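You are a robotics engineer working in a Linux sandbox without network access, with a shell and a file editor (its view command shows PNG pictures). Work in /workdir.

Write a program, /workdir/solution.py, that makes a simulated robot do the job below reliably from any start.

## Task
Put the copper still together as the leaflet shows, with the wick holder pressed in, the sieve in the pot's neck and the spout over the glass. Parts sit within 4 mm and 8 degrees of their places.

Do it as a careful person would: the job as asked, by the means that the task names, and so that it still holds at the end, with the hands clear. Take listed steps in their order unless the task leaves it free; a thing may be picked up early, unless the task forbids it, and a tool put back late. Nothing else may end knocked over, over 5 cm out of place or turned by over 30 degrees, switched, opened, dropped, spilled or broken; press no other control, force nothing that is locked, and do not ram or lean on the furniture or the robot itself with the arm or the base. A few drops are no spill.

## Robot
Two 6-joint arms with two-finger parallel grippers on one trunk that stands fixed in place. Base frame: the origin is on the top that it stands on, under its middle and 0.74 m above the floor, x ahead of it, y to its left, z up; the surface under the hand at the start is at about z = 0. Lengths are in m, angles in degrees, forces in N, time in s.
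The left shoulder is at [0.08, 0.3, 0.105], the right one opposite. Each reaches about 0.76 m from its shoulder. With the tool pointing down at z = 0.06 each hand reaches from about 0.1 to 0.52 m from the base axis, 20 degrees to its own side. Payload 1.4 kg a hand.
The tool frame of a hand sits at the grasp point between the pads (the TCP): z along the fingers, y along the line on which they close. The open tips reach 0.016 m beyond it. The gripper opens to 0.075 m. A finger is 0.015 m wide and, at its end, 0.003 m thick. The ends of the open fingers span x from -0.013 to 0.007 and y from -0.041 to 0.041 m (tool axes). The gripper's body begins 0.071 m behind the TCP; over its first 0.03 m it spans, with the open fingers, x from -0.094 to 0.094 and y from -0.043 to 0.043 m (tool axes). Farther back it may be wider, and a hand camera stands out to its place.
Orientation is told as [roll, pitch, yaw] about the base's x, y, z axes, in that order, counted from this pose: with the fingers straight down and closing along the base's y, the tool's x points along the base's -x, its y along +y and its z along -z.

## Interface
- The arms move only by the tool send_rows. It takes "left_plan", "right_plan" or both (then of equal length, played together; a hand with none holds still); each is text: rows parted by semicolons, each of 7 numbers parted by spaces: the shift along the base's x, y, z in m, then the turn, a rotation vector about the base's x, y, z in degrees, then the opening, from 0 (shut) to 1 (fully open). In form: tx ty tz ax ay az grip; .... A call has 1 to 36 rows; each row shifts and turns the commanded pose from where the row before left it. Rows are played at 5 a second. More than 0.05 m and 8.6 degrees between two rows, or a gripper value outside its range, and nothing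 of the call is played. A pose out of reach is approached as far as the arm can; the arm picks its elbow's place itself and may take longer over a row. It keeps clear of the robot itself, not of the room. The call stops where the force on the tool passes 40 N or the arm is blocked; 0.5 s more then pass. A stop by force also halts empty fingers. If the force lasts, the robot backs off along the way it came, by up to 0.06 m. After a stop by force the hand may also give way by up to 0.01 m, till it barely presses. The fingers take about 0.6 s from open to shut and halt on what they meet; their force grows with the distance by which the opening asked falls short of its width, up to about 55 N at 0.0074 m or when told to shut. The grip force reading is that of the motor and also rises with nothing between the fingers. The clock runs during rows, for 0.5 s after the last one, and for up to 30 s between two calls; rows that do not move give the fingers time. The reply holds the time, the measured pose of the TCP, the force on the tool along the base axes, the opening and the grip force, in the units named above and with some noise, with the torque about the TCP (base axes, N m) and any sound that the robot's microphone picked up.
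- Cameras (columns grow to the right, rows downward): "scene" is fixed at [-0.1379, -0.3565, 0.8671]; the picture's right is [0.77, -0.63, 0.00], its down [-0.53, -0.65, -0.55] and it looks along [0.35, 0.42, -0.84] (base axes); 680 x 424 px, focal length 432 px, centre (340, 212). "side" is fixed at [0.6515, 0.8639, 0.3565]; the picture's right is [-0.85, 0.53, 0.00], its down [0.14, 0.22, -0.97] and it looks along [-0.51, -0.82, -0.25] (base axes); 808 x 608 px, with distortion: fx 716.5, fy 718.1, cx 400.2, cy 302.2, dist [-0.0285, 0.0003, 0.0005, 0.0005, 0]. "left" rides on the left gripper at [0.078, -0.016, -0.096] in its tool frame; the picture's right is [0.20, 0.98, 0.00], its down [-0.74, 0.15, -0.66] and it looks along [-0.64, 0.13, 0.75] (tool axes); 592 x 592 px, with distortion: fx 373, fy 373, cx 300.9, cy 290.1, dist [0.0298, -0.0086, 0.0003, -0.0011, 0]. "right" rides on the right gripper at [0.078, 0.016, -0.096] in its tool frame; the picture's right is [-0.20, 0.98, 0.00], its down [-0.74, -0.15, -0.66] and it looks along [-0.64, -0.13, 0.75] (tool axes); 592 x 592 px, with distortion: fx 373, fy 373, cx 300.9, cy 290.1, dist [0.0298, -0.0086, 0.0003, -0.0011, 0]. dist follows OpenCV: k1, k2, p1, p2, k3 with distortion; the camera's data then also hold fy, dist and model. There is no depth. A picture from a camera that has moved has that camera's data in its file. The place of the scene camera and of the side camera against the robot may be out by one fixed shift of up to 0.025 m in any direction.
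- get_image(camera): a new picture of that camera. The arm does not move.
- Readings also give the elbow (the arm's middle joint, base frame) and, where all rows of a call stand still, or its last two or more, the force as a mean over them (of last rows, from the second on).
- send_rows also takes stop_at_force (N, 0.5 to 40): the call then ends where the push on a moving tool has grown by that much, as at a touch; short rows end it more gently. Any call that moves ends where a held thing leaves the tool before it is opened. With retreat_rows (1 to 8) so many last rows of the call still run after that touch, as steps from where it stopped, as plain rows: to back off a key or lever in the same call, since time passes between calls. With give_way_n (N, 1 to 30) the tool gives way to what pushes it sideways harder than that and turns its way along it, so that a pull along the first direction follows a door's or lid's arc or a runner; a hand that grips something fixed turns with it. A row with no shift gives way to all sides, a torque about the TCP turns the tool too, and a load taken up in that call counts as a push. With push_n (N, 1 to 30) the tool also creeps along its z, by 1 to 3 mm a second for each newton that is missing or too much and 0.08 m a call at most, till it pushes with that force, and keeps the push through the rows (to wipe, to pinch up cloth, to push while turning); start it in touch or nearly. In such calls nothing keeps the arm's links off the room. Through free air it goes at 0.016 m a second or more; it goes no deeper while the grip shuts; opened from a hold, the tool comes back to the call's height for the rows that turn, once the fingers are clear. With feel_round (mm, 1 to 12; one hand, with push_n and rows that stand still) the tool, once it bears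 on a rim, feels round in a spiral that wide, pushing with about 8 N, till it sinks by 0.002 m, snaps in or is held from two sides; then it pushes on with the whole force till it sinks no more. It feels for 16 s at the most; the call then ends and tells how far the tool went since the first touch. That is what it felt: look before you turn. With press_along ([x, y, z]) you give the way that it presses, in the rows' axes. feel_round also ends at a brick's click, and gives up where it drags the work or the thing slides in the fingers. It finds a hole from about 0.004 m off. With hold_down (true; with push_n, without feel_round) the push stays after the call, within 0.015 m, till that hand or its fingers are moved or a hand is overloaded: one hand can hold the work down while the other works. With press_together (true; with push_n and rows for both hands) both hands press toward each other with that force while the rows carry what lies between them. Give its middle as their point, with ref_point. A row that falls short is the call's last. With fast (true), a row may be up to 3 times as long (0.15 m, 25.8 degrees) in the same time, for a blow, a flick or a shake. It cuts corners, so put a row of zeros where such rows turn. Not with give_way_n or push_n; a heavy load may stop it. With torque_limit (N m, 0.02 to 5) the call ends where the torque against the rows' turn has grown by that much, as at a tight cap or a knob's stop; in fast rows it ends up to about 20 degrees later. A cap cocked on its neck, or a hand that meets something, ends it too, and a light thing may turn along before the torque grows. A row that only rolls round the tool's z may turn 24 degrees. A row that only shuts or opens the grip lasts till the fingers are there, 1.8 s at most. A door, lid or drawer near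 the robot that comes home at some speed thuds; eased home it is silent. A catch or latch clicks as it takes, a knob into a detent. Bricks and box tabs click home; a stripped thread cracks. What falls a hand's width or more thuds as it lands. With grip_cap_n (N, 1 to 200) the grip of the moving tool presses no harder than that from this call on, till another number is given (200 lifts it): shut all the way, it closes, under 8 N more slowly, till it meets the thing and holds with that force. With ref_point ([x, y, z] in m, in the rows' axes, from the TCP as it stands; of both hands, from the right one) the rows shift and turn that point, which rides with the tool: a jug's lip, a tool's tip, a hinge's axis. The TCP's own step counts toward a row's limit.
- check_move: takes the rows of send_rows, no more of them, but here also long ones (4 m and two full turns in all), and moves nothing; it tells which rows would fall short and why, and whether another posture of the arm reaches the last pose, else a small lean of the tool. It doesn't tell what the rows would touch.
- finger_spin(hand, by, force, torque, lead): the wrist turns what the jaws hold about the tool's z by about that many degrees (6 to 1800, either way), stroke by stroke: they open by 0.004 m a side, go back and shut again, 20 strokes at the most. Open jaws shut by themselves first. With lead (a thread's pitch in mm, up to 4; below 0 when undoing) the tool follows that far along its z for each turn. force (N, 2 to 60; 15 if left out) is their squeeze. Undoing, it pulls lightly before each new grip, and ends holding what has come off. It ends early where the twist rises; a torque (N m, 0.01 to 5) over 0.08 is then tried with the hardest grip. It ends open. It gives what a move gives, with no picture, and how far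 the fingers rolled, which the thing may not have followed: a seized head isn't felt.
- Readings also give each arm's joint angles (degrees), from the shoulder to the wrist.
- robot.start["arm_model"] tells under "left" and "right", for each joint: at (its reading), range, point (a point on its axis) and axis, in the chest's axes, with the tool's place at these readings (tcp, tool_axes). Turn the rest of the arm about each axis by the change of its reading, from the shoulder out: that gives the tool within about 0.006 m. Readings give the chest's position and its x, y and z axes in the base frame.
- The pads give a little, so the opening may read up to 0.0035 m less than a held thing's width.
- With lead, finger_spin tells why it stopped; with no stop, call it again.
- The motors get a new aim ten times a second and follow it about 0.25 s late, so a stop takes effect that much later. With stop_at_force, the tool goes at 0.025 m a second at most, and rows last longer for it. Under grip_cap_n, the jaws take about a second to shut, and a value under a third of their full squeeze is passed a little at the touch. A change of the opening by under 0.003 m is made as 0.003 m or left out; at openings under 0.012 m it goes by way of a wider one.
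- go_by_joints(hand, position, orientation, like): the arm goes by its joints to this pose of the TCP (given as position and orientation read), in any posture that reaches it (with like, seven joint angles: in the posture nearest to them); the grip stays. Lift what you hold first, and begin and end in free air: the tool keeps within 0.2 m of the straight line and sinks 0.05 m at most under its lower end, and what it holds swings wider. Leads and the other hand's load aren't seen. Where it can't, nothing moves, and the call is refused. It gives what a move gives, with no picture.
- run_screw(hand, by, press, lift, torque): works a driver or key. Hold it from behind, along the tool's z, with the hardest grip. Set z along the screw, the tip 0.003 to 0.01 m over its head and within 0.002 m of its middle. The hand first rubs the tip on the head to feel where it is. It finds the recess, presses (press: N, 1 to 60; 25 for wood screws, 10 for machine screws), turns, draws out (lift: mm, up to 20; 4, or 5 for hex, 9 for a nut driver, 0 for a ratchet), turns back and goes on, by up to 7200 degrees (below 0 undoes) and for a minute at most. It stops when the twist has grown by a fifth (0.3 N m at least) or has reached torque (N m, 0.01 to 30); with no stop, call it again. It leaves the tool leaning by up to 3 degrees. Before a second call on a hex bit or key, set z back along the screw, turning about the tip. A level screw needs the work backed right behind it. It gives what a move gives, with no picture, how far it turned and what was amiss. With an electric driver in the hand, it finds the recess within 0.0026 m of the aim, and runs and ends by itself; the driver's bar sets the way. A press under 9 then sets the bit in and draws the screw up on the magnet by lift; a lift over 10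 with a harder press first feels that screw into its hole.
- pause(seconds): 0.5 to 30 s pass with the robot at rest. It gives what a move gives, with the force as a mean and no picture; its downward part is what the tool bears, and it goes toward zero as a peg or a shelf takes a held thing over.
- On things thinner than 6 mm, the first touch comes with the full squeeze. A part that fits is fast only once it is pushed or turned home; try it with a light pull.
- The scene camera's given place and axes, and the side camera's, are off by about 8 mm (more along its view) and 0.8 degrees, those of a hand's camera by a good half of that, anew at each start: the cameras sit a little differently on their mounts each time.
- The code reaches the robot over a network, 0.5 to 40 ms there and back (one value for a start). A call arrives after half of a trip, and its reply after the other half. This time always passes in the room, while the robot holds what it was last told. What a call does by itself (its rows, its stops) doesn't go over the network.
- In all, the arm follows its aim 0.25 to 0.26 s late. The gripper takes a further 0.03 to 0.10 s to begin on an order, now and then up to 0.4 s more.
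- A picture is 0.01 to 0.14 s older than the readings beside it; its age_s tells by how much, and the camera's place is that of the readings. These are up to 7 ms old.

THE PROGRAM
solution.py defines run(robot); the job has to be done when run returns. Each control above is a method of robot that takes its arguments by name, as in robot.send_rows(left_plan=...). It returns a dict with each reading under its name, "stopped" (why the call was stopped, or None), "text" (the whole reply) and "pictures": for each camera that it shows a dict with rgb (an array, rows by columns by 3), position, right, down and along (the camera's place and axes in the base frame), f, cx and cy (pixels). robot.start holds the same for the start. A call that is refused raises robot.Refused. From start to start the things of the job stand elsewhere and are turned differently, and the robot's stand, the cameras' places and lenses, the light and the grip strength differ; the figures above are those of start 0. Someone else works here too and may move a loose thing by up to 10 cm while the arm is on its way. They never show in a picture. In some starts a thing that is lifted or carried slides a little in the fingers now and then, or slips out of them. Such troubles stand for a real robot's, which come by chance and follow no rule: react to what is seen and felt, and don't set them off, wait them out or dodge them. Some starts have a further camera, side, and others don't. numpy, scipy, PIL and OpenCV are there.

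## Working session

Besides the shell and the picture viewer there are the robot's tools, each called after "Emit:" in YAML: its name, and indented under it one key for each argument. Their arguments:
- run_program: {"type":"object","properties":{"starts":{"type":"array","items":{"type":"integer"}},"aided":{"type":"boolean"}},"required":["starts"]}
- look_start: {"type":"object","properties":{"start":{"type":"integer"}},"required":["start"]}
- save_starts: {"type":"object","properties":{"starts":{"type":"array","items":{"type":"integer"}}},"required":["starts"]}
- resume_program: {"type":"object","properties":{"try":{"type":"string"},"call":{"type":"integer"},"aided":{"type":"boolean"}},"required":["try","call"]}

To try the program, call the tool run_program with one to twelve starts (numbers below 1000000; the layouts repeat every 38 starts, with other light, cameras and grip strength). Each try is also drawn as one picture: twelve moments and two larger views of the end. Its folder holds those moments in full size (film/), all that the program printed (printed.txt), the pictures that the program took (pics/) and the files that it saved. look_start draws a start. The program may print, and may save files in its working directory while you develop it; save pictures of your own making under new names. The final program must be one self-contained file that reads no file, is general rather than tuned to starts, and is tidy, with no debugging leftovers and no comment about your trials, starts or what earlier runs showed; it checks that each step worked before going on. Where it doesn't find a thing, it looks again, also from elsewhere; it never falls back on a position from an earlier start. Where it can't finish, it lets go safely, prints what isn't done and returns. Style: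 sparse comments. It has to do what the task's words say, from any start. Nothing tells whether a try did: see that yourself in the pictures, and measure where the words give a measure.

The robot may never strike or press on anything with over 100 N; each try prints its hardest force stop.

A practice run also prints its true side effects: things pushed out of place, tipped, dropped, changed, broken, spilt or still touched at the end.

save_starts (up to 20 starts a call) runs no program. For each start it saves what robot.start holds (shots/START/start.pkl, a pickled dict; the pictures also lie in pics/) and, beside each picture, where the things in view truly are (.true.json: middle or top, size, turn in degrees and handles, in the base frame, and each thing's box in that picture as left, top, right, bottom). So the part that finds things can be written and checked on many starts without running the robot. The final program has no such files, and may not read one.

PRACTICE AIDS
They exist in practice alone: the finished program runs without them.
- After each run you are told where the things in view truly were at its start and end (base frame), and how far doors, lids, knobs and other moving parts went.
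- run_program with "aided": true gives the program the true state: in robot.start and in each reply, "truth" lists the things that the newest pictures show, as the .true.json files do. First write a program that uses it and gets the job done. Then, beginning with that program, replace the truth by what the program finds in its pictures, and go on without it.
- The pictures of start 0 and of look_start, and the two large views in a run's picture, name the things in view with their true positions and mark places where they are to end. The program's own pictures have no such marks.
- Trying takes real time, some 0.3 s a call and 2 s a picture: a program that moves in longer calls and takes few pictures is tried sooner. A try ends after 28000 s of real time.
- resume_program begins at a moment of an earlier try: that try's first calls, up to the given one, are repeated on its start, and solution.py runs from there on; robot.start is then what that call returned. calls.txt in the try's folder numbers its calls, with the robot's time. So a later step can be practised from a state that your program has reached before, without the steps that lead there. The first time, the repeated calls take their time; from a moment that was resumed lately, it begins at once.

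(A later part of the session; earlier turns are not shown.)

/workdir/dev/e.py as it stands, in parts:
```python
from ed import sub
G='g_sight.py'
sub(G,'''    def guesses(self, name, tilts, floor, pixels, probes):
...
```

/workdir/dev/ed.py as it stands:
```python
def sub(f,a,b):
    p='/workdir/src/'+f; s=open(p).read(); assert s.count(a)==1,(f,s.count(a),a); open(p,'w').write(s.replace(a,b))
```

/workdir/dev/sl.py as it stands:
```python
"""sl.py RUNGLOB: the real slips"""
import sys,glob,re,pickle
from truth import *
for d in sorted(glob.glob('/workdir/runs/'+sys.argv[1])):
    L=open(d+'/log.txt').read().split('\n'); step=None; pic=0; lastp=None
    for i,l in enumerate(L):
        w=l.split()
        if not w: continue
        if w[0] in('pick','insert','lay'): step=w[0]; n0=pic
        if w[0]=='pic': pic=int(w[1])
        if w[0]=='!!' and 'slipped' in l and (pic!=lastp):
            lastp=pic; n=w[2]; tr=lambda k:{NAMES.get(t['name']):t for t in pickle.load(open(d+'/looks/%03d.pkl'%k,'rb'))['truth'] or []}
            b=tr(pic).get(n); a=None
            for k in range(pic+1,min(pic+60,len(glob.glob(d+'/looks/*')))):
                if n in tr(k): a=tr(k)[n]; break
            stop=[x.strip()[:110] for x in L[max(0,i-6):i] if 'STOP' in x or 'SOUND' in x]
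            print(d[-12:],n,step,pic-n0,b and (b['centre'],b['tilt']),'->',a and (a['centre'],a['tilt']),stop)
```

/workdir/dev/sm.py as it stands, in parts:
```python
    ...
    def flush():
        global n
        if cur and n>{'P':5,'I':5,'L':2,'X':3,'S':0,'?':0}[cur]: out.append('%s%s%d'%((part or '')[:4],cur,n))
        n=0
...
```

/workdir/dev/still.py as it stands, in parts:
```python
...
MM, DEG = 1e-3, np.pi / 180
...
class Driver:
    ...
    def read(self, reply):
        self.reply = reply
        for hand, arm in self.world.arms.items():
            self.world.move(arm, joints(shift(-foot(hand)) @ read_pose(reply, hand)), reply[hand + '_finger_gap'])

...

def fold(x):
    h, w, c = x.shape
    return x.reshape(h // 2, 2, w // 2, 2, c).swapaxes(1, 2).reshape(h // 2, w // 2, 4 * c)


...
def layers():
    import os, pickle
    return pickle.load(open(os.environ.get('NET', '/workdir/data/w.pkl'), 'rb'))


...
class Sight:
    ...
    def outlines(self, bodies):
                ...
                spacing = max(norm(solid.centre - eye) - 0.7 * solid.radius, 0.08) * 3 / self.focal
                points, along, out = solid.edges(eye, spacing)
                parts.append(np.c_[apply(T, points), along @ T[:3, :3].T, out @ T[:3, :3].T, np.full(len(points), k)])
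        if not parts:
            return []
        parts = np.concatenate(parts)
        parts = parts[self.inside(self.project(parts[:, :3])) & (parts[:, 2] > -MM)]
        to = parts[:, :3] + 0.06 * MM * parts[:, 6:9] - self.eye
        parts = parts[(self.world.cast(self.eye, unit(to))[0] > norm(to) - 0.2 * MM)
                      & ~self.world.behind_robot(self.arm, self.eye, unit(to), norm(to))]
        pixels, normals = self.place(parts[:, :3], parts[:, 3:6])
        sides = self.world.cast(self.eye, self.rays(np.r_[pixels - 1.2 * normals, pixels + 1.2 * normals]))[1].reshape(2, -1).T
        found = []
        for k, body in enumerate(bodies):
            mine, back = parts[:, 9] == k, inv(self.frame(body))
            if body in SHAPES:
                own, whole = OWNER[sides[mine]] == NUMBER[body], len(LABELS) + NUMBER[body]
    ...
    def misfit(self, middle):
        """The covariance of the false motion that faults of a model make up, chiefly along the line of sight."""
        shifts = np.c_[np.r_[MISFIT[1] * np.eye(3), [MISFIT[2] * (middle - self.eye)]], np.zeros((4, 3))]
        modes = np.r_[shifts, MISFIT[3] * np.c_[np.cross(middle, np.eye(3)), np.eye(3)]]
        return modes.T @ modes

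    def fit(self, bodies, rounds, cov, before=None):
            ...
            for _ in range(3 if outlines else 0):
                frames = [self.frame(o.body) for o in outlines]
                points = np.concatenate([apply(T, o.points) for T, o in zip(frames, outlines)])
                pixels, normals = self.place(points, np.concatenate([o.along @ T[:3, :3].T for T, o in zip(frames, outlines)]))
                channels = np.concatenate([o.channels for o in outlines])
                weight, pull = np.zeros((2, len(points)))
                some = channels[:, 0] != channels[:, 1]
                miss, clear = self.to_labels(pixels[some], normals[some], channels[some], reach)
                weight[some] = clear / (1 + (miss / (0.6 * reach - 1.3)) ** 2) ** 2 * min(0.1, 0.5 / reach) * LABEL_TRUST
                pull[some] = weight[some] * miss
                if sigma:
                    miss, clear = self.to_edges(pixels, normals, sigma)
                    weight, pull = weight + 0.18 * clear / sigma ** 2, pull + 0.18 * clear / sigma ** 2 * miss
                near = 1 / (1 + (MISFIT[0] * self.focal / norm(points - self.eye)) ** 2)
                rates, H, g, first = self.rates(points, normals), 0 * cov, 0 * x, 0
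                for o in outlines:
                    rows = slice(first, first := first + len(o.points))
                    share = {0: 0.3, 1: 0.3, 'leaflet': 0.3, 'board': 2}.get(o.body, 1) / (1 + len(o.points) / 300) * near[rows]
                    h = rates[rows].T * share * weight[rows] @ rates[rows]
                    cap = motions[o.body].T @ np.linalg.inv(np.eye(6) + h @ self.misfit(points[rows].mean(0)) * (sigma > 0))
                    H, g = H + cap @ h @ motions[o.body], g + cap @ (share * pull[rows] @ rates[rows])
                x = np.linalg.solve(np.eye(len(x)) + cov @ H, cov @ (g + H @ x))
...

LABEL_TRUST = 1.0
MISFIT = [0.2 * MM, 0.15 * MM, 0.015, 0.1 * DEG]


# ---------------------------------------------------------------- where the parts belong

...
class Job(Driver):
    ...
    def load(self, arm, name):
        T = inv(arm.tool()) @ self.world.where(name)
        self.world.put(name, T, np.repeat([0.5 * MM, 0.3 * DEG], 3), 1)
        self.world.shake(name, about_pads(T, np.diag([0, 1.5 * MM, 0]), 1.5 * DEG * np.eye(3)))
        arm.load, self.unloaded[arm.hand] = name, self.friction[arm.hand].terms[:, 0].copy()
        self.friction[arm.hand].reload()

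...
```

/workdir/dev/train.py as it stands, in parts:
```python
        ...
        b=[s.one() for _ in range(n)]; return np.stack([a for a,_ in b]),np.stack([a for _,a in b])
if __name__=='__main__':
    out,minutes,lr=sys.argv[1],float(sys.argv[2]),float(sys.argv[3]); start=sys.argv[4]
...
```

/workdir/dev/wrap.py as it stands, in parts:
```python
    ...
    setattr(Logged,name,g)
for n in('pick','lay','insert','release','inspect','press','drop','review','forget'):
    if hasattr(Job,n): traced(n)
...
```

```bash
cd /workdir; cat > build.py <<'E'
"""Concatenates src/*.py and the net's weights into one file."""
import glob,re,sys,os,pickle,zlib,base64,numpy as np
def weights():
    W=pickle.load(open('/workdir/data/w.pkl','rb')); head=[]; body=[]
    for w in W:
        sc=(np.maximum(w[:-1].std(0)/(8*(3 if w.size<6000 else 1)),abs(w[:-1]).max(0)/127)+1e-12).astype('<f4')
        head+=[sc.tobytes(),w[-1].astype('<f4').tobytes()]; body.append(np.rint(w[:-1]/sc).astype('i1').tobytes())
    c=zlib.compressobj(9,strategy=zlib.Z_HUFFMAN_ONLY); t=base64.b64encode(c.compress(b''.join(head+body))+c.flush()).decode()
    return "# ---------------------------------------------------------------- the net's weights\n\nWEIGHTS = '''\n"+'\n'.join(t[i:i+128] for i in range(0,len(t),128))+"\n'''"
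def source():
    out=[re.sub(r'^from [a-z]_\w+ import \*\n+','',open(f).read()).rstrip('\n') for f in sorted(glob.glob('/workdir/src/[a-z]_*.py'))]
    return '\n\n\n'.join(out+[weights()])+'\n'
if __name__=='__main__':
    open(sys.argv[1] if len(sys.argv)>1 else '/workdir/dev/still.py','w').write(source())
E
cd dev; grep -n "LABEL_TRUST\|MISFIT\|layers\b" *.py | grep -v "^still.py" | cut -c1-140; cat > e1.py <<'E'
from ed import sub
sub('f_net.py','''    import os, pickle
    return pickle.load(open(os.environ.get('NET', '/workdir/data/w.pkl'), 'rb'))''','''    """Unpacks the weights: first a scale and a bias for each layer's outputs, then the rest as whole numbers."""
    data, (rows, columns) = zlib.decompress(base64.b64decode(WEIGHTS)), np.transpose(LAYER_SIZES)
    heads = np.split(np.frombuffer(data, '<f4', 2 * columns.sum()), 2 * np.cumsum(columns)[:-1])
    bodies = np.split(np.frombuffer(data, np.int8, offset=8 * columns.sum()), np.cumsum(rows * columns)[:-1])
    return [np.r_[body.reshape(-1, n) * head[:n], [head[n:]]] for head, body, n in zip(heads, bodies, columns)]''')
sub('f_net.py','''def fold(x):''','''LAYER_SIZES = [(108, 24), (96, 40), (360, 40), (160, 48), (432, 48), (432, 48), (192, 64), (576, 64), (256, 64), (576, 64),
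               (576, 64), (64, 64), (576, 64), (64, 48), (432, 48), (48, 40), (360, 40), (40, 128), (24, 32), (32, 42)]


def fold(x):''')
sub('g_sight.py','''


LABEL_TRUST = 1.0
MISFIT = [0.2 * MM, 0.15 * MM, 0.015, 0.1 * DEG]''','')
sub('g_sight.py',' * LABEL_TRUST','')
sub('g_sight.py','MISFIT[0]','0.2 * MM'); sub('g_sight.py','MISFIT[1]','0.15 * MM'); sub('g_sight.py','MISFIT[2]','0.015'); sub('g_sight.py','MISFIT[3]','0.1 * DEG')
E
python3 e1.py; cd ..; python3 build.py; ls -la dev/still.py; cd dev; python3 - <<'E'
import still,pickle,numpy as np
W=pickle.load(open('../data/w.pkl','rb')); L=still.layers(); print([ (a.dtype.name,round(float(abs(a-b).max()/b.std()),2)) for a,b in zip(L,W)][::4])
E
python3 dry.py | tail -2; grep -n "import" train.py hog.py | head
```

```text
jlabel.py:8:    l,w,s=rv.load(d,k); names=[n for n in w.poses if s.in_view(n)]; still.LABEL_TRUST=TRUST; sup={}; ign=[]; tr={NAMES[t['name']
klabel.py:72:        still.LABEL_TRUST=.15; C=candidates(n,t)
klabel.py:80:    out=[]; still.LABEL_TRUST=0; last={}
label.py:69:        still.LABEL_TRUST=.3
label.py:75:    still.LABEL_TRUST=.3
label.py:86:    k=d.split('start')[-1]; pickle.dump(out,open(f'/workdir/data/s{k}.pkl','wb')); pickle.dump(L,open(f'/workdir/data/fit{k}.pkl
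-rw-r--r-- 1 agent agent 397662 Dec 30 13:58 dev/still.py
[('float32', 0.03), ('float32', 0.08), ('float32', 0.09), ('float32', 0.1), ('float32', 0.1)]
214 310 23.2 ['burner', 'wick', 'trivet', 'pot', 'sieve', 'column', 'dome', 'glass', 'pail', 'coil', 'pipe', 'thermometer']
train.py:1:import os,sys; os.environ.setdefault('OPENBLAS_NUM_THREADS','1')
train.py:2:import numpy as np,cv2,pickle,time,glob
train.py:3:from scipy.linalg.blas import sgemm
train.py:5:from still import LABELS,OWNER,SHAPES
hog.py:2:from train import *
```

```bash
cd /workdir; python3 - <<'E'
s=open('build.py').read()
s=s.replace("""    open(sys.argv[1] if len(sys.argv)>1 else '/workdir/dev/still.py','w').write(source())""","""    if len(sys.argv)>1: open(sys.argv[1],'w').write(source())
    else: open('/workdir/dev/still.py','w').write(source().replace('min(0.1, 0.5 / reach)','min(0.1, 0.5 / reach) * LABEL_TRUST')+'LABEL_TRUST = 1.0\\n')""")
open('build.py','w').write(s)
E
python3 build.py; grep -c LABEL_TRUST dev/still.py; cd dev; python3 - <<'E'
s=open('wrap.py').read()
s=s.replace("for n in('pick','lay',","for n in('seek_spout','pick','lay',")
open('wrap.py','w').write(s)
E
sed -i "s/    L=open(d+'\/log.txt')/    if not os.path.exists(d+'\/log.txt'): continue\n    L=open(d+'\/log.txt')/" sl.py; head -3 sl.py; cat sm.py
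```

```text
2
"""sl.py RUNGLOB: the real slips"""
import sys,glob,re,pickle
from truth import *
"""sm.py RUNGLOB: one line for each run: steps with their picture counts, and troubles"""
import sys,glob,re,itertools
for d in sorted(glob.glob('/workdir/runs/'+sys.argv[1])):
    out=[]; cur=None; n=0; part=None
    def flush():
        global n
        if cur and n>{'P':5,'I':5,'L':2,'X':3,'S':0,'?':0}[cur]: out.append('%s%s%d'%((part or '')[:4],cur,n))
        n=0
    cur='S'
    for l in open(d+'/log.txt'):
        w=l.split()
        if not w: continue
        if w[0]=='pic': n+=1
        elif w[0]=='ADVANCE': flush(); part=w[1]; cur='S'
        elif w[0] in('pick','insert','lay','press','inspect','review'):
            flush(); cur={'pick':'P','insert':'I','lay':'L','press':'X'}.get(w[0],'?')
            if w[0]=='lay': out.append('lay')
        elif w[0]=='forget': out.append('-'+w[1][:4])
        elif w[0]=='!!': out.append('['+re.sub(r'\bthe ','',l[3:].strip())[:34]+']')
        elif w[0]=='Traceback': out.append('CRASH')
    flush(); print(d.split('start')[-1],' '.join(k if (c:=len(list(g)))==1 else '%s*%d'%(k,c) for k,g in itertools.groupby(out)))
```

Emit:
run_program:
  starts: [225,226,230,231,232,233,234,235]
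  aided: true

```text
start 225: the program ran to its end; ended at 986 s after 592 calls; force stops 0; side effects: none; picture: runs/034_start225/film.png
truly, at the start (base frame, m): spirit burner middle [0.177, 0.02, 0.015], turned 35.0 degrees; iron trivet middle [0.145, 0.143, 0.034], turned 151.0 degrees; copper pot middle [0.453, 0.057, 0.045], turned 118.0 degrees; herb sieve middle [0.22, -0.204, 0.019], turned -118.0 degrees; copper column middle [0.306, -0.016, 0.029], turned -144.0 degrees; copper onion dome middle [0.133, -0.116, 0.037], turned -66.0 degrees; small glass middle [0.46, -0.251, 0.02], turned -121.0 degrees; copper cooling pail middle [0.349, -0.559, 0.045], turned -58.0 degrees; copper coil middle [0.219, -0.488, 0.024], turned -176.0 degrees; swan neck pipe middle [0.47, -0.535, 0.077], turned -90.0 degrees; round thermometer middle [0.367, -0.446, 0.016], turned 27.0 degrees; wick holder middle [0.503, -0.335, 0.011], turned -176.0 degrees; leaflet middle [0.649, -0.25, 0.133], turned -90.0 degrees
truly, at the end (base frame, m): spirit burner middle [0.329, -0.174, 0.035], turned 124.0 degrees; iron trivet middle [0.33, -0.175, 0.054], turned -90.0 degrees; copper pot middle [0.525, -0.184, 0.044], turned 80.0 degrees; herb sieve middle [0.567, -0.194, 0.039], turned 168.0 degrees; copper column middle [0.177, -0.075, 0.029], turned 112.0 degrees; copper onion dome middle [0.237, -0.361, 0.026], turned -40.0 degrees; small glass middle [0.33, -0.37, 0.04], turned 100.0 degrees; copper cooling pail middle [0.331, -0.319, 0.115], turned -87.0 degrees; copper coil middle [0.33, -0.306, 0.135], turned 124.0 degrees; swan neck pipe middle [0.497, -0.287, 0.06], turned -95.0 degrees; round thermometer middle [0.367, -0.446, 0.016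], turned 27.0 degrees; wick holder middle [0.329, -0.174, 0.055], turned 110.0 degrees
t 986 calls 592 pics 211 cpu 203 MB 271 todo ['pot', 'sieve', 'column']

start 226: the program ran to its end; ended at 1444 s after 824 calls; force stops 0; side effects: still gauge on the floor; picture: runs/034_start226/film.png
truly, at the start (base frame, m): spirit burner middle [0.401, 0.105, 0.015], turned 5.0 degrees; iron trivet middle [0.194, 0.314, 0.034], turned -166.0 degrees; copper pot middle [0.405, 0.393, 0.045], turned -162.0 degrees; herb sieve middle [0.057, 0.149, 0.019], turned 177.0 degrees; copper column middle [0.399, -0.068, 0.029], turned 174.0 degrees; copper onion dome middle [0.143, 0.451, 0.037], turned -50.0 degrees; small glass middle [0.104, 0.018, 0.02], turned 121.0 degrees; copper cooling pail middle [0.151, -0.115, 0.045], turned -94.0 degrees; copper coil middle [0.315, -0.322, 0.024], turned 106.0 degrees; swan neck pipe middle [0.42, -0.285, 0.077], turned -90.0 degrees; round thermometer middle [0.27, -0.385, 0.016], turned 37.0 degrees; wick holder middle [0.516, -0.25, 0.011], turned -22.0 degrees; leaflet middle [0.565, 0.021, 0.133], turned -93.0 degrees
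truly, at the end (base frame, m): spirit burner middle [0.281, 0.075, 0.035], turned -161.0 degrees; iron trivet middle [0.28, 0.076, 0.054], turned 30.0 degrees; copper pot middle [0.279, 0.076, 0.125], turned 137.0 degrees; herb sieve middle [0.28, 0.077, 0.169], turned 162.0 degrees; copper column middle [0.279, 0.077, 0.187], turned -110.0 degrees; copper onion dome middle [0.279, 0.075, 0.242], turned 147.0 degrees; small glass middle [0.279, -0.12, 0.04], turned 61.0 degrees; copper cooling pail middle [0.28, -0.068, 0.115], turned -91.0 degrees; copper coil middle [0.28, -0.055, 0.135], turned 120.0 degrees; swan neck pipe middle [0.295, 0.016, 0.24], turned -75.0 degrees; round thermometer middle [0.151, 1.987, -0.73], turned -175.0 degrees; wick holder middle [0.281, 0.075, 0.055], turned -146.0 degrees
t 1444 calls 824 pics 291 cpu 211 MB 582 todo ['thermometer']

start 230: the program ran to its end; ended at 1770 s after 971 calls; force stops 0; side effects: none; picture: runs/034_start230/film.png
truly, at the start (base frame, m): spirit burner middle [0.036, 0.163, 0.015], turned -22.0 degrees; iron trivet middle [0.2, 0.369, 0.034], turned 5.0 degrees; copper pot middle [-0.098, 0.369, 0.045], turned 45.0 degrees; herb sieve middle [0.309, 0.504, 0.019], turned 174.0 degrees; copper column middle [0.319, 0.308, 0.029], turned -75.0 degrees; copper onion dome middle [0.116, 0.647, 0.037], turned -81.0 degrees; small glass middle [0.302, 0.168, 0.02], turned -10.0 degrees; copper cooling pail middle [0.226, -0.218, 0.045], turned 82.0 degrees; copper coil middle [0.188, 0.018, 0.025], turned -97.0 degrees; swan neck pipe middle [0.32, -0.085, 0.077], turned -90.0 degrees; round thermometer middle [0.079, 0.061, 0.016], turned 120.0 degrees; wick holder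 middle [0.371, -0.077, 0.011], turned -53.0 degrees; leaflet middle [0.499, 0.2, 0.133], turned -90.0 degrees
truly, at the end (base frame, m): spirit burner middle [0.179, 0.276, 0.035], turned 124.0 degrees; iron trivet middle [0.18, 0.275, 0.054], turned -90.0 degrees; copper pot middle [0.181, 0.276, 0.125], turned -165.0 degrees; herb sieve middle [0.181, 0.276, 0.169], turned 141.0 degrees; copper column middle [0.181, 0.276, 0.187], turned 165.0 degrees; copper onion dome middle [0.18, 0.276, 0.24], turned -163.0 degrees; small glass middle [0.18, 0.08, 0.04], turned -11.0 degrees; copper cooling pail middle [0.18, 0.131, 0.115], turned -90.0 degrees; copper coil middle [0.18, 0.145, 0.135], turned 143.0 degrees; swan neck pipe middle [0.181, 0.211, 0.251], turned -90.0 degrees; round thermometer middle [0.181, 0.276, 0.316], turned 43.0 degrees; leaflet middle [0.499, 0.2, 0.133], turned -90.0 degrees
t 1770 calls 971 pics 319 cpu 213 MB 420 todo ['thermometer']

start 231: the program ran to its end; ended at 653 s after 439 calls; force stops 0; side effects: none; picture: runs/034_start231/film.png
truly, at the start (base frame, m): spirit burner middle [0.194, -0.119, 0.015], turned 178.0 degrees; iron trivet middle [0.165, 0.083, 0.034], turned -138.0 degrees; copper pot middle [0.349, 0.395, 0.045], turned -158.0 degrees; herb sieve middle [0.467, 0.107, 0.019], turned -21.0 degrees; copper column middle [0.434, 0.212, 0.029], turned 99.0 degrees; copper onion dome middle [0.316, 0.255, 0.037], turned -171.0 degrees; small glass middle [0.478, 0.004, 0.02], turned 172.0 degrees; copper cooling pail middle [0.375, -0.345, 0.045], turned -26.0 degrees; copper coil middle [0.279, -0.51, 0.024], turned 2.0 degrees; swan neck pipe middle [0.47, -0.335, 0.077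], turned -90.0 degrees; round thermometer middle [0.589, -0.317, 0.016], turned 22.0 degrees; wick holder middle [0.215, -0.252, 0.011], turned -2.0 degrees; leaflet middle [0.649, -0.05, 0.133], turned -90.0 degrees
truly, at the end (base frame, m): spirit burner middle [0.331, 0.025, 0.035], turned 164.0 degrees; iron trivet middle [0.329, 0.025, 0.054], turned -90.0 degrees; copper pot middle [0.33, 0.025, 0.125], turned 141.0 degrees; herb sieve middle [0.329, 0.025, 0.169], turned -34.0 degrees; copper column middle [0.329, 0.025, 0.187], turned 142.0 degrees; copper onion dome middle [0.329, 0.025, 0.24], turned -148.0 degrees; small glass middle [0.33, -0.17, 0.04], turned 149.0 degrees; copper cooling pail middle [0.329, -0.119, 0.115], turned -94.0 degrees; copper coil middle [0.33, -0.105, 0.135], turned 159.0 degrees; swan neck pipe middle [0.329, -0.04, 0.251], turned -89.0 degrees; round thermometer middle [0.328, 0.025, 0.316], turned 6.0 degrees; wick holder middle [0.331, 0.025, 0.055], turned -147.0 degrees
t 653 calls 439 pics 135 cpu 80 MB 179 todo []

start 232: the program ran to its end; ended at 1145 s after 776 calls; force stops 1, the hardest at 40 N; side effects: none; picture: runs/034_start232/film.png
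truly, at the start (base frame, m): spirit burner middle [0.387, 0.52, 0.015], turned -26.0 degrees; iron trivet middle [0.152, 0.153, 0.034], turned 119.0 degrees; copper pot middle [0.496, 0.36, 0.045], turned -85.0 degrees; herb sieve middle [0.378, -0.036, 0.019], turned -138.0 degrees; copper column middle [0.406, 0.129, 0.029], turned -151.0 degrees; copper onion dome middle [0.338, 0.281, 0.037], turned 167.0 degrees; small glass middle [0.422, -0.146, 0.02], turned 176.0 degrees; copper cooling pail middle [0.252, -0.458, 0.045], turned -87.0 degrees; copper coil middle [0.348, -0.251, 0.024], turned 138.0 degrees; swan neck pipe middle [0.42, -0.284, 0.077], turned -90.0 degrees; round thermometer middle [0.121, -0.115, 0.016], turned -96.0 degrees; wick holder middle [0.369, -0.158, 0.011], turned 119.0 degrees; leaflet middle [0.583, -0.009, 0.133], turned -93.0 degrees
truly, at the end (base frame, m): spirit burner middle [0.28, 0.074, 0.035], turned 95.0 degrees; iron trivet middle [0.28, 0.075, 0.054], turned 30.0 degrees; copper pot middle [0.28, 0.075, 0.125], turned -144.0 degrees; herb sieve middle [0.28, 0.076, 0.169], turned -138.0 degrees; copper column middle [0.279, 0.075, 0.187], turned -90.0 degrees; copper onion dome middle [0.28, 0.076, 0.24], turned 155.0 degrees; small glass middle [0.279, -0.12, 0.04], turned 25.0 degrees; copper cooling pail middle [0.28, -0.068, 0.115], turned -91.0 degrees; copper coil middle [0.281, -0.055, 0.135], turned 173.0 degrees; swan neck pipe middle [0.28, 0.011, 0.251], turned -89.0 degrees; round thermometer middle [0.28, 0.076, 0.316], turned -51.0 degrees
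t 1145 calls 776 pics 230 cpu 132 MB 265 todo []

start 233: the program ran to its end; ended at 723 s after 472 calls; force stops 0; side effects: none; picture: runs/034_start233/film.png
truly, at the start (base frame, m): spirit burner middle [0.425, 0.258, 0.015], turned -158.0 degrees; iron trivet middle [0.19, 0.322, 0.034], turned 109.0 degrees; copper pot middle [0.474, 0.095, 0.045], turned -10.0 degrees; herb sieve middle [0.438, -0.16, 0.019], turned 45.0 degrees; copper column middle [0.322, 0.158, 0.029], turned -168.0 degrees; copper onion dome middle [0.545, 0.284, 0.037], turned 8.0 degrees; small glass middle [0.204, -0.077, 0.02], turned -161.0 degrees; copper cooling pail middle [0.562, -0.397, 0.045], turned 28.0 degrees; copper coil middle [0.358, -0.288, 0.024], turned -56.0 degrees; swan neck pipe middle [0.47, -0.335, 0.077], turned -90.0 degrees; round thermometer middle [0.111, -0.106, 0.016], turned 24.0 degrees; wick holder middle [0.224, -0.409, 0.011], turned -152.0 degrees; leaflet middle [0.648, -0.055, 0.133], turned -89.0 degrees
truly, at the end (base frame, m): spirit burner middle [0.33, 0.025, 0.035], turned 23.0 degrees; iron trivet middle [0.329, 0.025, 0.054], turned 150.0 degrees; copper pot middle [0.329, 0.024, 0.125], turned -25.0 degrees; herb sieve middle [0.329, 0.025, 0.169], turned 74.0 degrees; copper column middle [0.329, 0.024, 0.187], turned -104.0 degrees; copper onion dome middle [0.329, 0.025, 0.24], turned -40.0 degrees; small glass middle [0.33, -0.17, 0.04], turned -4.0 degrees; copper cooling pail middle [0.331, -0.119, 0.115], turned -90.0 degrees; copper coil middle [0.33, -0.105, 0.135], turned 120.0 degrees; swan neck pipe middle [0.33, -0.04, 0.251], turned -89.0 degrees; round thermometer middle [0.33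, 0.025, 0.316], turned 71.0 degrees; wick holder middle [0.33, 0.025, 0.055], turned 176.0 degrees
t 723 calls 472 pics 131 cpu 83 MB 215 todo []

start 234: the program ran to its end; ended at 689 s after 485 calls; force stops 0; side effects: none; picture: runs/034_start234/film.png
truly, at the start (base frame, m): spirit burner middle [0.2, -0.125, 0.015], turned 23.0 degrees; iron trivet middle [0.307, 0.198, 0.034], turned -80.0 degrees; copper pot middle [0.317, 0.435, 0.045], turned -53.0 degrees; herb sieve middle [0.433, 0.295, 0.019], turned 155.0 degrees; copper column middle [0.213, 0.062, 0.029], turned 67.0 degrees; copper onion dome middle [0.453, 0.155, 0.037], turned -34.0 degrees; small glass middle [0.43, -0.167, 0.02], turned 50.0 degrees; copper cooling pail middle [0.22, -0.502, 0.045], turned -53.0 degrees; copper coil middle [0.536, -0.422, 0.024], turned 96.0 degrees; swan neck pipe middle [0.47, -0.335, 0.077], turned -90.0 degrees; round thermometer middle [0.15, -0.247, 0.016], turned -43.0 degrees; wick holder middle [0.356, -0.395, 0.011], turned -171.0 degrees; leaflet middle [0.642, -0.029, 0.133], turned -91.0 degrees
truly, at the end (base frame, m): spirit burner middle [0.331, 0.025, 0.035], turned -56.0 degrees; iron trivet middle [0.33, 0.025, 0.054], turned -90.0 degrees; copper pot middle [0.329, 0.025, 0.125], turned -127.0 degrees; herb sieve middle [0.329, 0.024, 0.169], turned 108.0 degrees; copper column middle [0.329, 0.025, 0.187], turned 50.0 degrees; copper onion dome middle [0.328, 0.025, 0.24], turned -67.0 degrees; small glass middle [0.331, -0.17, 0.04], turned 94.0 degrees; copper cooling pail middle [0.33, -0.119, 0.115], turned -90.0 degrees; copper coil middle [0.33, -0.105, 0.135], turned 157.0 degrees; swan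 neck pipe middle [0.329, -0.04, 0.251], turned -90.0 degrees; round thermometer middle [0.329, 0.025, 0.316], turned 16.0 degrees; wick holder middle [0.331, 0.025, 0.055], turned -173.0 degrees
t 689 calls 485 pics 139 cpu 92 MB 187 todo []

start 235: the program ran to its end; ended at 716 s after 439 calls; force stops 0; side effects: none; picture: runs/034_start235/film.png
truly, at the start (base frame, m): spirit burner middle [0.226, 0.303, 0.015], turned 140.0 degrees; iron trivet middle [0.237, 0.425, 0.034], turned -79.0 degrees; copper pot middle [0.463, 0.538, 0.045], turned 65.0 degrees; herb sieve middle [0.477, 0.103, 0.019], turned -69.0 degrees; copper column middle [0.47, 0.34, 0.029], turned -12.0 degrees; copper onion dome middle [0.335, 0.567, 0.037], turned 91.0 degrees; small glass middle [0.317, -0.298, 0.02], turned -105.0 degrees; copper cooling pail middle [0.333, -0.089, 0.045], turned -98.0 degrees; copper coil middle [0.197, -0.142, 0.024], turned -123.0 degrees; swan neck pipe middle [0.47, -0.135, 0.077], turned -90.0 degrees; round thermometer middle [0.462, 0.004, 0.016], turned 81.0 degrees; wick holder middle [0.517, -0.17, 0.011], turned -61.0 degrees; leaflet middle [0.634, 0.179, 0.133], turned -87.0 degrees
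truly, at the end (base frame, m): spirit burner middle [0.331, 0.225, 0.035], turned -161.0 degrees; iron trivet middle [0.33, 0.225, 0.054], turned -90.0 degrees; copper pot middle [0.329, 0.225, 0.125], turned 24.0 degrees; herb sieve middle [0.329, 0.225, 0.169], turned 6.0 degrees; copper column middle [0.33, 0.225, 0.187], turned 31.0 degrees; copper onion dome middle [0.33, 0.226, 0.24], turned 46.0 degrees; small glass middle [0.33, 0.029, 0.04], turned -17.0 degrees; copper cooling pail middle [0.331, 0.082, 0.115], turned -90.0 degrees; copper coil middle [0.331, 0.095, 0.135], turned 156.0 degrees; swan neck pipe middle [0.331, 0.161, 0.251], turned -89.0 degrees; round thermometer middle [0.33, 0.226, 0.316], turned -107.0 degrees; wick holder middle [0.331, 0.225, 0.055], turned -148.0 degrees
t 716 calls 439 pics 135 cpu 100 MB 205 todo []
```

```bash
cd /workdir/dev; ps aux | grep hog.py | grep -v grep | wc -l; python3 sm.py '034*' | cut -c1-1300
```

```text
2
225 S10 lay pot?2*3 pot?1*2 [column lies elsewhere] glasS1 pailS3 -pipe pipe?4 -pot -colu -dome -siev -triv pipeS50 [trivet is not held well] trivP6 lay -triv [trivet has gone] trivS11 lay [no way to bring pot to its place]*14 [gave up on pot] [not in place: pot, sieve, column, ]
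226 S12 lay wick?16 lay pipe?4 ther?1*2 -ther therS12 [thermometer is not held well] therP6 [thermometer is not held well] therP6 [thermometer is not held well] therP6 [thermometer is not held well] therP6 lay therL3 -ther [cannot find thermometer] [not in place: thermometer] therS90
230 S23 lay wick?2 lay*2 [place is out of right arm's reach] siev?2 lay [cannot tell how sieve lies in hand] lay [right arm was stopped: out of reac] lay*3 -dome [dome has slipped out of hand] domeS2 [dome lies elsewhere] -dome [dome has gone] domeS3 -dome [dome has gone] domeS1 [dome lies elsewhere] domeS1 -dome [dome has gone] domeS1 -dome [dome has gone] domeS1 -dome [dome has gone] domeS1 -dome [dome has gone] domeS1 -dome [dome has gone] domeS1 lay pail?2 [cannot tell how coil lies in hand] lay [coil has slid in fingers] lay pipe?2 lay therL3 -ther [no free way for left arm]*2 [cannot find thermometer] [not in place: thermometer] therS88
231 S9 lay wick?1 pailS4 lay pailS4 pipe?4 ther?1*2 [still is put together] ther?1
232 S10 lay [sieve lies elsewhere] -glas domeS1 pailS4 lay pailS4 lay pailS4 lay pailS4 lay pailS4 lay pailS1 lay pipe?4 pipe?1*2 pipe?4 pipe?1*2 pipe?4 pipe?1*2 pipe?4 pipe?1*2 pipe?4 pipe?1*2 ther?1*2 [still is put together] ther?1
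233 S14 lay -pipe wickS1 [place is out of left arm's reach] lay pipe?4 ther?1*2 [still is put together] ther?1
234 S10 [burner lies elsewhere] lay [glass lies elsewhere]*2 pailS2 lay pipe?4 ther?4 ther?1*2 [still is put together] ther?1
235 S11 lay pipe?2 lay [thermometer has slid in fingers] [cannot tell how thermometer lies i] lay [thermometer has slid in fingers] lay ther?1*2 [still is put together] ther?1
```

```bash
cd /workdir/dev; awk '/ADVANCE pipe/{f=1} f' ../runs/034_start225/log.txt | cut -c1-230 | head -60
```

```text
ADVANCE pipe call 353 t 502 cpu 67
  plan pipe right w 10 gap 24 d 12 seat lean 65 65 0.2s
  pick pipe 
  pic 115 c355 r 0.3s pipe:0.80/5995 | dome[ 1.1 -6.8 -0.1]/0.1(0.0) pipe[-4.7 -9.5  0. ]/0.1(0.0)
  pic 116 c357 r 0.3s pipe:0.85/9905 | dome[ 1.1 -6.8 -0.1]/0.1(0.0) pipe[-4.8 -9.4  0. ]/0.1(0.0)
  pic 117 c360 r 0.3s pipe:0.85/14436 | dome[ 1.2 -6.8 -0.1]/0.1(0.0) pipe[-4.7 -9.4  0. ]/0.0(0.0)
  pic 118 c365 r 0.3s pipe:0.83/14275 | dome[ 1.2 -6.8 -0.1]/0.1(0.0) pipe[-5.7 -8.9  1.3]/1.6(1.0)
ADVANCE pipe call 365 t 517 cpu 68
  plan pipe right w 11 gap 25 d 0 seat lean None 66 0.0s
  insert pipe 
  pic 119 c367 r 0.5s colu:0.47/2687 dome:0.85/15427 pipe:0.75/14880 triv:0.11/602 | dome[ 1.2 -6.8 -0.1]/0.1(0.0) pipe[ 0.7 -5.9 -1.5]/1.1(2.0)
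  pic 120 c369 r 0.5s dome:0.84/16799 pipe:0.76/14250 triv:0.06/292 | dome[ 1.2 -6.8 -0. ]/0.1(0.0) pipe[ 0.2 -6.  -1. ]/0.7(1.0)
  inspect pipe
  pic 121 c371 l 0.4s dome:0.75/7599 pail:0.10/839 coil:0.03/461 ther:0.01/136 pipe:0.56/3495 | dome[ 1.1 -6.8 -0. ]/0.1(0.0) pipe[-0.3 -6.3 -0.9]/0.6(1.0)
  pic 122 c375 r 0.4s dome:0.85/17650 glas:0.49/480 coil:0.46/4052 pipe:0.77/14075 triv:0.16/199 | dome[ 1.1 -6.7 -0. ]/0.1(0.0) pipe[-0.3 -6.  -0.6]/0.3(1.0)
  pic 123 c376 l 0.3s dome:0.76/7189 pail:0.12/681 coil:0.06/543 ther:0.02/131 pipe:0.50/3442 | dome[ 1.1 -6.7 -0. ]/0.1(0.0) pipe[-0.4 -6.  -0.4]/0.4(1.0)
   SOUND ['heard: thud, thud']
  release right 
  forget pipe
  pic 124 c382 r 0.9s pot:0.00/12884 colu:0.17/3846 dome:0.03/14782 glas:0.16/560 coil:0.42/2861 pipe:0.00/12748 triv:0.00/218 | dome[ 93.1 179.3 214. ]/0.1(108.0)
ADVANCE pipe call 382 t 547 cpu 71
  pic 125 c384 r 0.8s pot:0.00/1367 dome:0.00/0 coil:0.05/3362 triv:0.00/581 | dome[ 93.1 179.3 214. ]/0.1(108.0)
  pic 126 c386 l 0.7s pot:0.00/8769 colu:0.00/3069 dome:0.00/3582 pail:0.33/1774 coil:0.25/480 triv:0.01/1491 | dome[ 93.1 179.3 214. ]/0.1(108.0)
  forget pot
  forget column
  forget dome
  pic 127 c388 l 0.7s pot:0.07/8994 colu:0.00/4435 dome:0.00/5243 coil:0.01/275 triv:0.01/2856 | 
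  pic 128 c390 l 2.0s siev:0.00/758 pail:0.04/104 burn:0.44/779 triv:0.00/4276 | 
  pic 129 c392 r 1.7s siev:0.00/6087 glas:0.40/374 burn:0.40/448 triv:0.00/3958 dome:0.84/5090 | dome[-1.8 -3.4  0.5]/107.6(108.0)
  pic 130 c394 r 2.0s siev:0.00/613 coil:0.35/2084 wick:0.39/411 triv:0.01/3972 pot:0.04/1472 dome:0.11/389 | dome[-1.8 -3.6  0.6]/107.6(108.0)
  pic 131 c396 r 1.3s triv:0.00/1431 dome:0.89/7276 | dome[-1.9 -4.8 -0.9]/107.8(108.0)
  pic 132 c398 l 1.4s siev:0.00/820 coil:0.01/224 wick:0.19/155 triv:0.00/5443 pot:0.24/1309 colu:0.46/1579 dome:0.78/1647 | dome[-2.2 -4.8 -0.6]/107.9(108.0)
  pic 133 c400 r 0.2s dome:0.00/0 | dome[-2.2 -4.8 -0.6]/107.9(108.0)
  forget sieve
  forget trivet
  pic 134 c402 r 1.9s siev:0.00/1049 ther:0.20/108 triv:0.01/3448 pot:0.01/423 colu:0.21/405 dome:0.86/3301 | dome[-2.1 -5.  -0.8]/108.2(108.0)
  pic 135 c404 l 2.2s pot:0.28/1531 dome:0.71/1479 | dome[-2.1 -5.  -0.7]/108.3(108.0)
  pic 136 c406 r 1.6s colu:0.10/719 | dome[-2.1 -5.  -0.7]/108.3(108.0)
  pic 137 c408 r 1.6s pail:0.29/1189 | dome[-2.1 -5.  -0.7]/108.3(108.0)
  pic 138 c410 r 1.6s  | dome[-2.1 -5.  -0.7]/108.3(108.0)
  pic 139 c412 r 2.1s burn:0.06/344 | dome[-2.1 -5.  -0.7]/108.3(108.0)
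  pic 140 c414 r 1.7s pot:0.45/7216 | dome[-2.1 -5.1 -0.6]/108.3(108.0)
  pic 141 c416 r 1.9s  | dome[-2.1 -5.1 -0.6]/108.3(108.0)
  pic 142 c418 l 1.9s pot:0.12/1910 dome:0.00/0 | dome[-2.1 -5.1 -0.6]/108.3(108.0)
  pic 143 c420 r 0.7s  | dome[-2.2 -5.1 -0.6]/108.3(108.0)
  pic 144 c422 r 1.7s colu:0.08/3524 pipe:0.65/6087 | dome[-2.2 -5.1 -0.6]/108.3(108.0) pipe[ 1.  -9.8 -1.4]/115.7(116.0)
  pic 145 c424 r 1.8s colu:0.23/7730 pipe:0.08/1396 | dome[-2.2 -5.1 -0.6]/108.3(108.0) pipe[ 0.9 -9.8 -1.4]/115.7(116.0)
  pic 146 c426 r 1.9s colu:0.29/4110 dome:0.02/35 pipe:0.56/3024 | dome[-2.2 -5.1 -0.6]/108.3(108.0) pipe[-1.  -8.6  1.7]/115.7(116.0)
  pic 147 c428 r 1.3s burn:0.03/507 colu:0.46/5976 dome:0.00/0 pipe:0.55/2622 | dome[-2.2 -5.1 -0.6]/108.3(108.0) pipe[-0.7 -8.8  1.1]/115.7(116.0)
  pic 148 c430 l 2.2s glas:0.37/224 coil:0.11/707 pot:0.44/5201 dome:0.74/1739 pipe:0.42/1677 | dome[-2.3 -5.1 -0.4]/108.3(108.0) pipe[-0.7 -8.9  1. ]/115.7(116.0)
  pic 149 c432 l 2.0s leaf:0.40/3574 coil:0.44/1369 pot:0.23/3073 dome:0.74/1757 pipe:0.40/2721 triv:0.38/2790 | dome[-2.3 -5.1 -0.4]/108.4(108.0) pipe[-0.7 -8.9  1. ]/115.7(116.0)
  pic 150 c434 r 0.7s pipe:0.59/12440 triv:0.48/9145 | dome[-2.4 -5.1 -0.4]/108.4(108.0) pipe[-0.6 -9.8  0.1]/115.6(116.0)
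  pic 151 c436 r 0.8s pot:0.43/13795 pipe:0.58/6263 triv:0.24/2375 | dome[-2.4 -5.1 -0.3]/108.4(108.0) pipe[-0.5 -9.9 -0. ]/115.6(116.0)
  pic 152 c438 r 1.9s pot:0.36/16697 pipe:0.44/6418 triv:0.42/3827 | dome[-2.4 -5.1 -0.4]/108.4(108.0) pipe[-0.5 -9.9  0. ]/115.6(116.0)
  pic 153 c440 l 1.9s glas:0.43/421 coil:0.28/1225 pot:0.24/5386 dome:0.87/3556 pipe:0.43/2380 triv:0.39/1823 | dome[-2.5 -5.2 -0.3]/108.5(108.0) pipe[-0.5 -9.9  0. ]/115.6(116.0)
  pic 154 c442 l 1.5s dome:0.00/0 pipe:0.57/2950 triv:0.35/1380 | dome[-2.4 -5.2 -0.3]/108.5(108.0) pipe[-0.5 -9.8 -0.1]/115.6(116.0)
  pic 155 c444 l 1.3s leaf:0.42/3832 coil:0.23/1236 ther:0.14/188 pot:0.21/11173 colu:0.37/4318 dome:0.53/1934 pipe:0.46/4196 triv:0.44/5640 | dome[-2.5 -5.1 -0.2]/108.5(108.0) pipe[-0.5 -9.7 -0. ]/115.6(116.0)
  pic 156 c446 l 1.7s coil:0.31/1005 pot:0.33/645 dome:0.77/2132 pipe:0.48/2575 | dome[-2.5 -5.1 -0.2]/108.6(108.0) pipe[-0.5 -9.8 -0. ]/115.6(116.0)
  pic 157 c448 l 1.7s coil:0.23/1288 dome:0.71/1817 pipe:0.40/2049 | dome[-2.5 -5.2 -0.2]/108.6(108.0) pipe[-0.5 -9.8 -0. ]/115.6(116.0)
  pic 158 c450 l 1.6s coil:0.08/1073 pot:0.43/5407 dome:0.83/2914 pipe:0.43/2347 triv:0.48/3843 | dome[-2.5 -5.2 -0.2]/108.6(108.0) pipe[-0.5 -9.8  0. ]/115.6(116.0)
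```

```bash
cd /workdir/dev; grep -E "^(36[6-9]|37[0-9]|38[0-2]) " ../runs/034_start225/trace.txt; python3 rv.py 034_start225 120,121,122,123 fit; echo; awk '/ADVANCE pipe/{f=1} f' ../runs/034_start232/log.txt | grep -v "^ADV" | cut -c1-200 | head -48
```

```text
366 r 24 cmd [-145.2  309.6  168.9    1.8    1.     1.9] at [ 303.1 -250.7  347.4] [ 67.   23.7 -73.2] F [ 0.2 -1.6  0. ] gap 9.9
368 r 4 cmd [ 4.1 -1.6 -9.9  0.5 -0.5 -0.5] at [ 306.8 -250.7  334. ] [ 66.5  25.  -74.4] F [ 0.  -0.4  1.3] gap 9.9
370 l 24 cmd [ -52.2 -371.8  -42.9   59.2  -24.  -135. ] at [296.8 -64.3 345.1] [  43.7   -1.4 -166.9] F [-0.3  0.   0.3] gap 75.0
372 r 3 cmd [ 4.  -2.1 -4.4  0.4  0.2  0.7] at [ 309.5 -253.1  332. ] [ 66.7  25.1 -74.1] F [-0.4  0.7  0.3] gap 9.9
373 r 2 cmd [-4.1  2.3  3.6 -0.5 -1.1  0. ] at [ 307.6 -252.2  333.4] [ 67.2  24.9 -73.8] F [ 0.4 -0.2 -0.3] gap 9.9
374 r 6 cmd [ 1.1 -0.8 -9.6 -0.3  0.2 -0.4] at [ 307.6 -251.7  325. ] [ 67.3  24.6 -73.9] F [0.6 0.2 0.6] gap 9.9
377 r 6 cmd [-0.8  0.3 -7.  -0.2 -0.3 -0. ] at [ 308.6 -252.   333.6] [ 70.9  23.  -72.8] F [ 0.7 -1.3  5.1] gap 10.0
378 r 12 cmd [ 2.4 -1.6 -8.1  0.8  1.7 -0.2] at [ 309.7 -252.4  325.9] [ 70.   22.4 -72.7] F [-1.1  0.2  2.8] gap 9.5
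379 r 11 cmd [-2.8  0.9 -0.2 -0.5 -0.8 -0.1] at [ 307.8 -251.3  325.2] [ 70.9  21.2 -72.4] F [-0.8  0.4  2.1] gap 9.5
380 r 3 cmd [0. 0. 0. 0. 0. 0.] at [ 306.1 -250.8  316.6] [ 69.1  23.  -73.2] F [-0.1  0.2 -0.9] gap 24.5
381 r 6 cmd [-35.2 -15.3  23.6  -1.   -1.7   0.1] at [ 274.  -268.5  331.1] [ 68.6  22.9 -73.7] F [ 0.3  0.2 -0.9] gap 24.5

  plan pipe right w 10 gap 24 d 2 seat lean 71 71 0.2s
  pick pipe 
  pic 160 c537 r 0.4s colu:0.42/815 dome:0.47/1375 coil:0.07/764 pipe:0.85/7309 pail:0.10/535 | dome[3.3 6.1 0.3]/0.1(0.0) pipe[ 4.4  5.7 -0.2]/0.1(0.0)
  pic 161 c539 r 0.4s pot:0.28/579 dome:0.00/0 pipe:0.78/10906 triv:0.48/492 burn:0.02/184 | dome[3.3 6.1 0.3]/0.1(0.0) pipe[ 4.4  5.8 -0.2]/0.1(0.0)
  pic 162 c543 r 0.4s pot:0.44/729 dome:0.00/0 pipe:0.85/15591 burn:0.42/451 | dome[3.4 6.1 0.3]/0.1(0.0) pipe[ 4.4  5.8 -0.3]/0.1(0.0)
  pic 163 c551 r 0.4s dome:0.00/0 pipe:0.78/18303 burn:0.06/290 | dome[3.4 6.1 0.3]/0.1(0.0) pipe[ 4.7  6.7 -0.2]/1.4(1.0)
  plan pipe right w 12 gap 26 d 0 seat lean None 71 0.0s
  insert pipe 
  pic 164 c553 r 0.3s dome:0.91/16382 pipe:0.81/18291 | dome[3.3 6.1 0.2]/0.1(0.0) pipe[2.5 6.2 0.5]/1.7(2.0)
  pic 165 c555 r 0.3s dome:0.85/15540 pipe:0.84/17187 | dome[3.3 6.1 0.2]/0.1(0.0) pipe[3.  5.  0.6]/0.3(1.0)
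  inspect pipe
  pic 166 c557 l 0.4s dome:0.88/10404 pipe:0.84/5791 triv:0.40/142 | dome[3.2 5.9 0.2]/0.1(0.0) pipe[3.4 6.  0.1]/0.4(1.0)
  pic 167 c567 r 0.3s dome:0.87/14750 pipe:0.79/16840 | dome[3.2 5.9 0.1]/0.1(0.0) pipe[3.1 6.1 0.3]/0.3(1.0)
  pic 168 c568 l 0.4s dome:0.93/10472 pipe:0.78/5928 triv:0.38/378 | dome[3.2 6.  0.1]/0.1(0.0) pipe[3.3 6.3 0.3]/0.3(1.0)
  release right 
  pic 169 c573 r 0.3s dome:0.87/10363 pipe:0.77/10243 | dome[3.2 6.  0.1]/0.1(0.0) pipe[ 4.7 10.1 -0.6]/0.9(0.0)
  inspect pipe 
  pic 170 c575 r 0.7s boar:0.13/206 colu:0.41/2138 dome:0.22/3901 pipe:0.40/6995 triv:0.23/594 | dome[3.2 6.  0.1]/0.1(0.0) pipe[ 4.7 10.  -0.6]/0.9(0.0)
  inspect pipe 
  pic 171 c577 r 0.7s colu:0.48/2598 dome:0.29/4713 coil:0.22/838 pipe:0.34/11037 triv:0.22/947 | dome[3.2 6.  0.1]/0.1(0.0) pipe[ 4.7 10.  -0.6]/0.9(0.0)
  plan pipe right w 10 gap 24 d 2 seat lean 79 78 0.1s
  pick pipe 
  pic 172 c580 r 0.3s dome:0.86/6856 pipe:0.76/5067 | dome[3.2 6.  0.1]/0.1(0.0) pipe[ 4.5 10.7 -0.4]/0.2(0.0)
  pic 173 c582 r 0.3s pot:0.25/1399 dome:0.86/11586 pipe:0.79/12394 | dome[3.3 6.  0.1]/0.1(0.0) pipe[ 3.6  8.9 -0.3]/0.2(0.0)
  pic 174 c586 r 0.3s dome:0.88/16239 pipe:0.79/20816 | dome[3.3 6.  0.1]/0.1(0.0) pipe[ 3.1  7.6 -0.4]/0.2(0.0)
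  pic 175 c592 r 0.3s dome:0.83/16283 pipe:0.75/25338 | dome[3.3 7.  0.1]/0.1(0.0) pipe[3.1 7.9 0.1]/1.5(2.0)
  plan pipe right w 12 gap 26 d 0 seat lean None 78 0.0s
  insert pipe 
  pic 176 c595 r 0.3s dome:0.83/18272 pipe:0.75/24915 | dome[3.3 7.  0.1]/0.1(0.0) pipe[4.3 6.8 1.2]/0.6(1.0)
  pic 177 c597 r 0.3s dome:0.83/16557 pipe:0.71/26346 | dome[3.3 7.  0.1]/0.1(0.0) pipe[2.7 6.9 0.8]/0.2(0.0)
  inspect pipe
  pic 178 c599 l 0.3s boar:0.48/2757 dome:0.93/10692 pipe:0.77/6492 | dome[3.2 6.8 0.1]/0.1(0.0) pipe[2.4 6.3 0.2]/0.2(0.0)
  pic 179 c607 r 0.3s dome:0.84/15187 pipe:0.72/23687 | dome[3.2 5.8 0.1]/0.1(0.0) pipe[3.5 6.1 0.3]/0.6(0.0)
  pic 180 c608 l 0.3s dome:0.92/10220 pipe:0.82/5553 | dome[3.2 5.8 0.1]/0.1(0.0) pipe[3.5 6.  0.2]/0.6(0.0)
  release right 
  pic 181 c613 r 0.3s dome:0.86/11907 pipe:0.75/12143 | dome[3.3 5.8 0.2]/0.1(0.0) pipe[ 3.8 10.8 -0. ]/0.4(0.0)
  inspect pipe 
  pic 182 c615 r 0.8s colu:0.42/1730 dome:0.17/3448 coil:0.44/4544 pipe:0.33/9681 triv:0.35/1326 | dome[3.2 5.8 0.2]/0.1(0.0) pipe[ 3.8 10.8 -0. ]/0.4(0.0)
  inspect pipe 
  pic 183 c617 r 0.4s dome:0.64/4521 pipe:0.54/7489 | dome[3.4 5.8 0.1]/0.1(0.0) pipe[ 2.8  7.8 -2.9]/2.2(0.0)
  plan pipe right w 10 gap 24 d 2 seat lean 80 78 0.1s
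  pick pipe 
  pic 184 c620 r 0.3s dome:0.87/7051 pipe:0.75/5316 | dome[3.3 5.9 0.1]/0.1(0.0) pipe[ 2.9  6.8 -0.9]/0.6(0.0)
  pic 185 c622 r 0.3s pot:0.12/951 dome:0.88/11011 pipe:0.81/10522 | dome[3.4 5.8 0.2]/0.1(0.0) pipe[ 2.9  6.7 -0.7]/0.5(0.0)
  pic 186 c626 r 0.3s pot:0.06/216 dome:0.86/15290 pipe:0.80/20441 | dome[3.4 5.8 0.2]/0.1(0.0) pipe[ 2.8  6.5 -0.7]/0.5(0.0)
  pic 187 c635 r 0.3s dome:0.83/17050 pipe:0.75/23809 | dome[3.4 5.8 0.2]/0.1(0.0) pipe[3.7 5.8 0.6]/1.7(2.0)
  plan pipe right w 12 gap 26 d 0 seat lean None 79 0.0s
  insert pipe 
```

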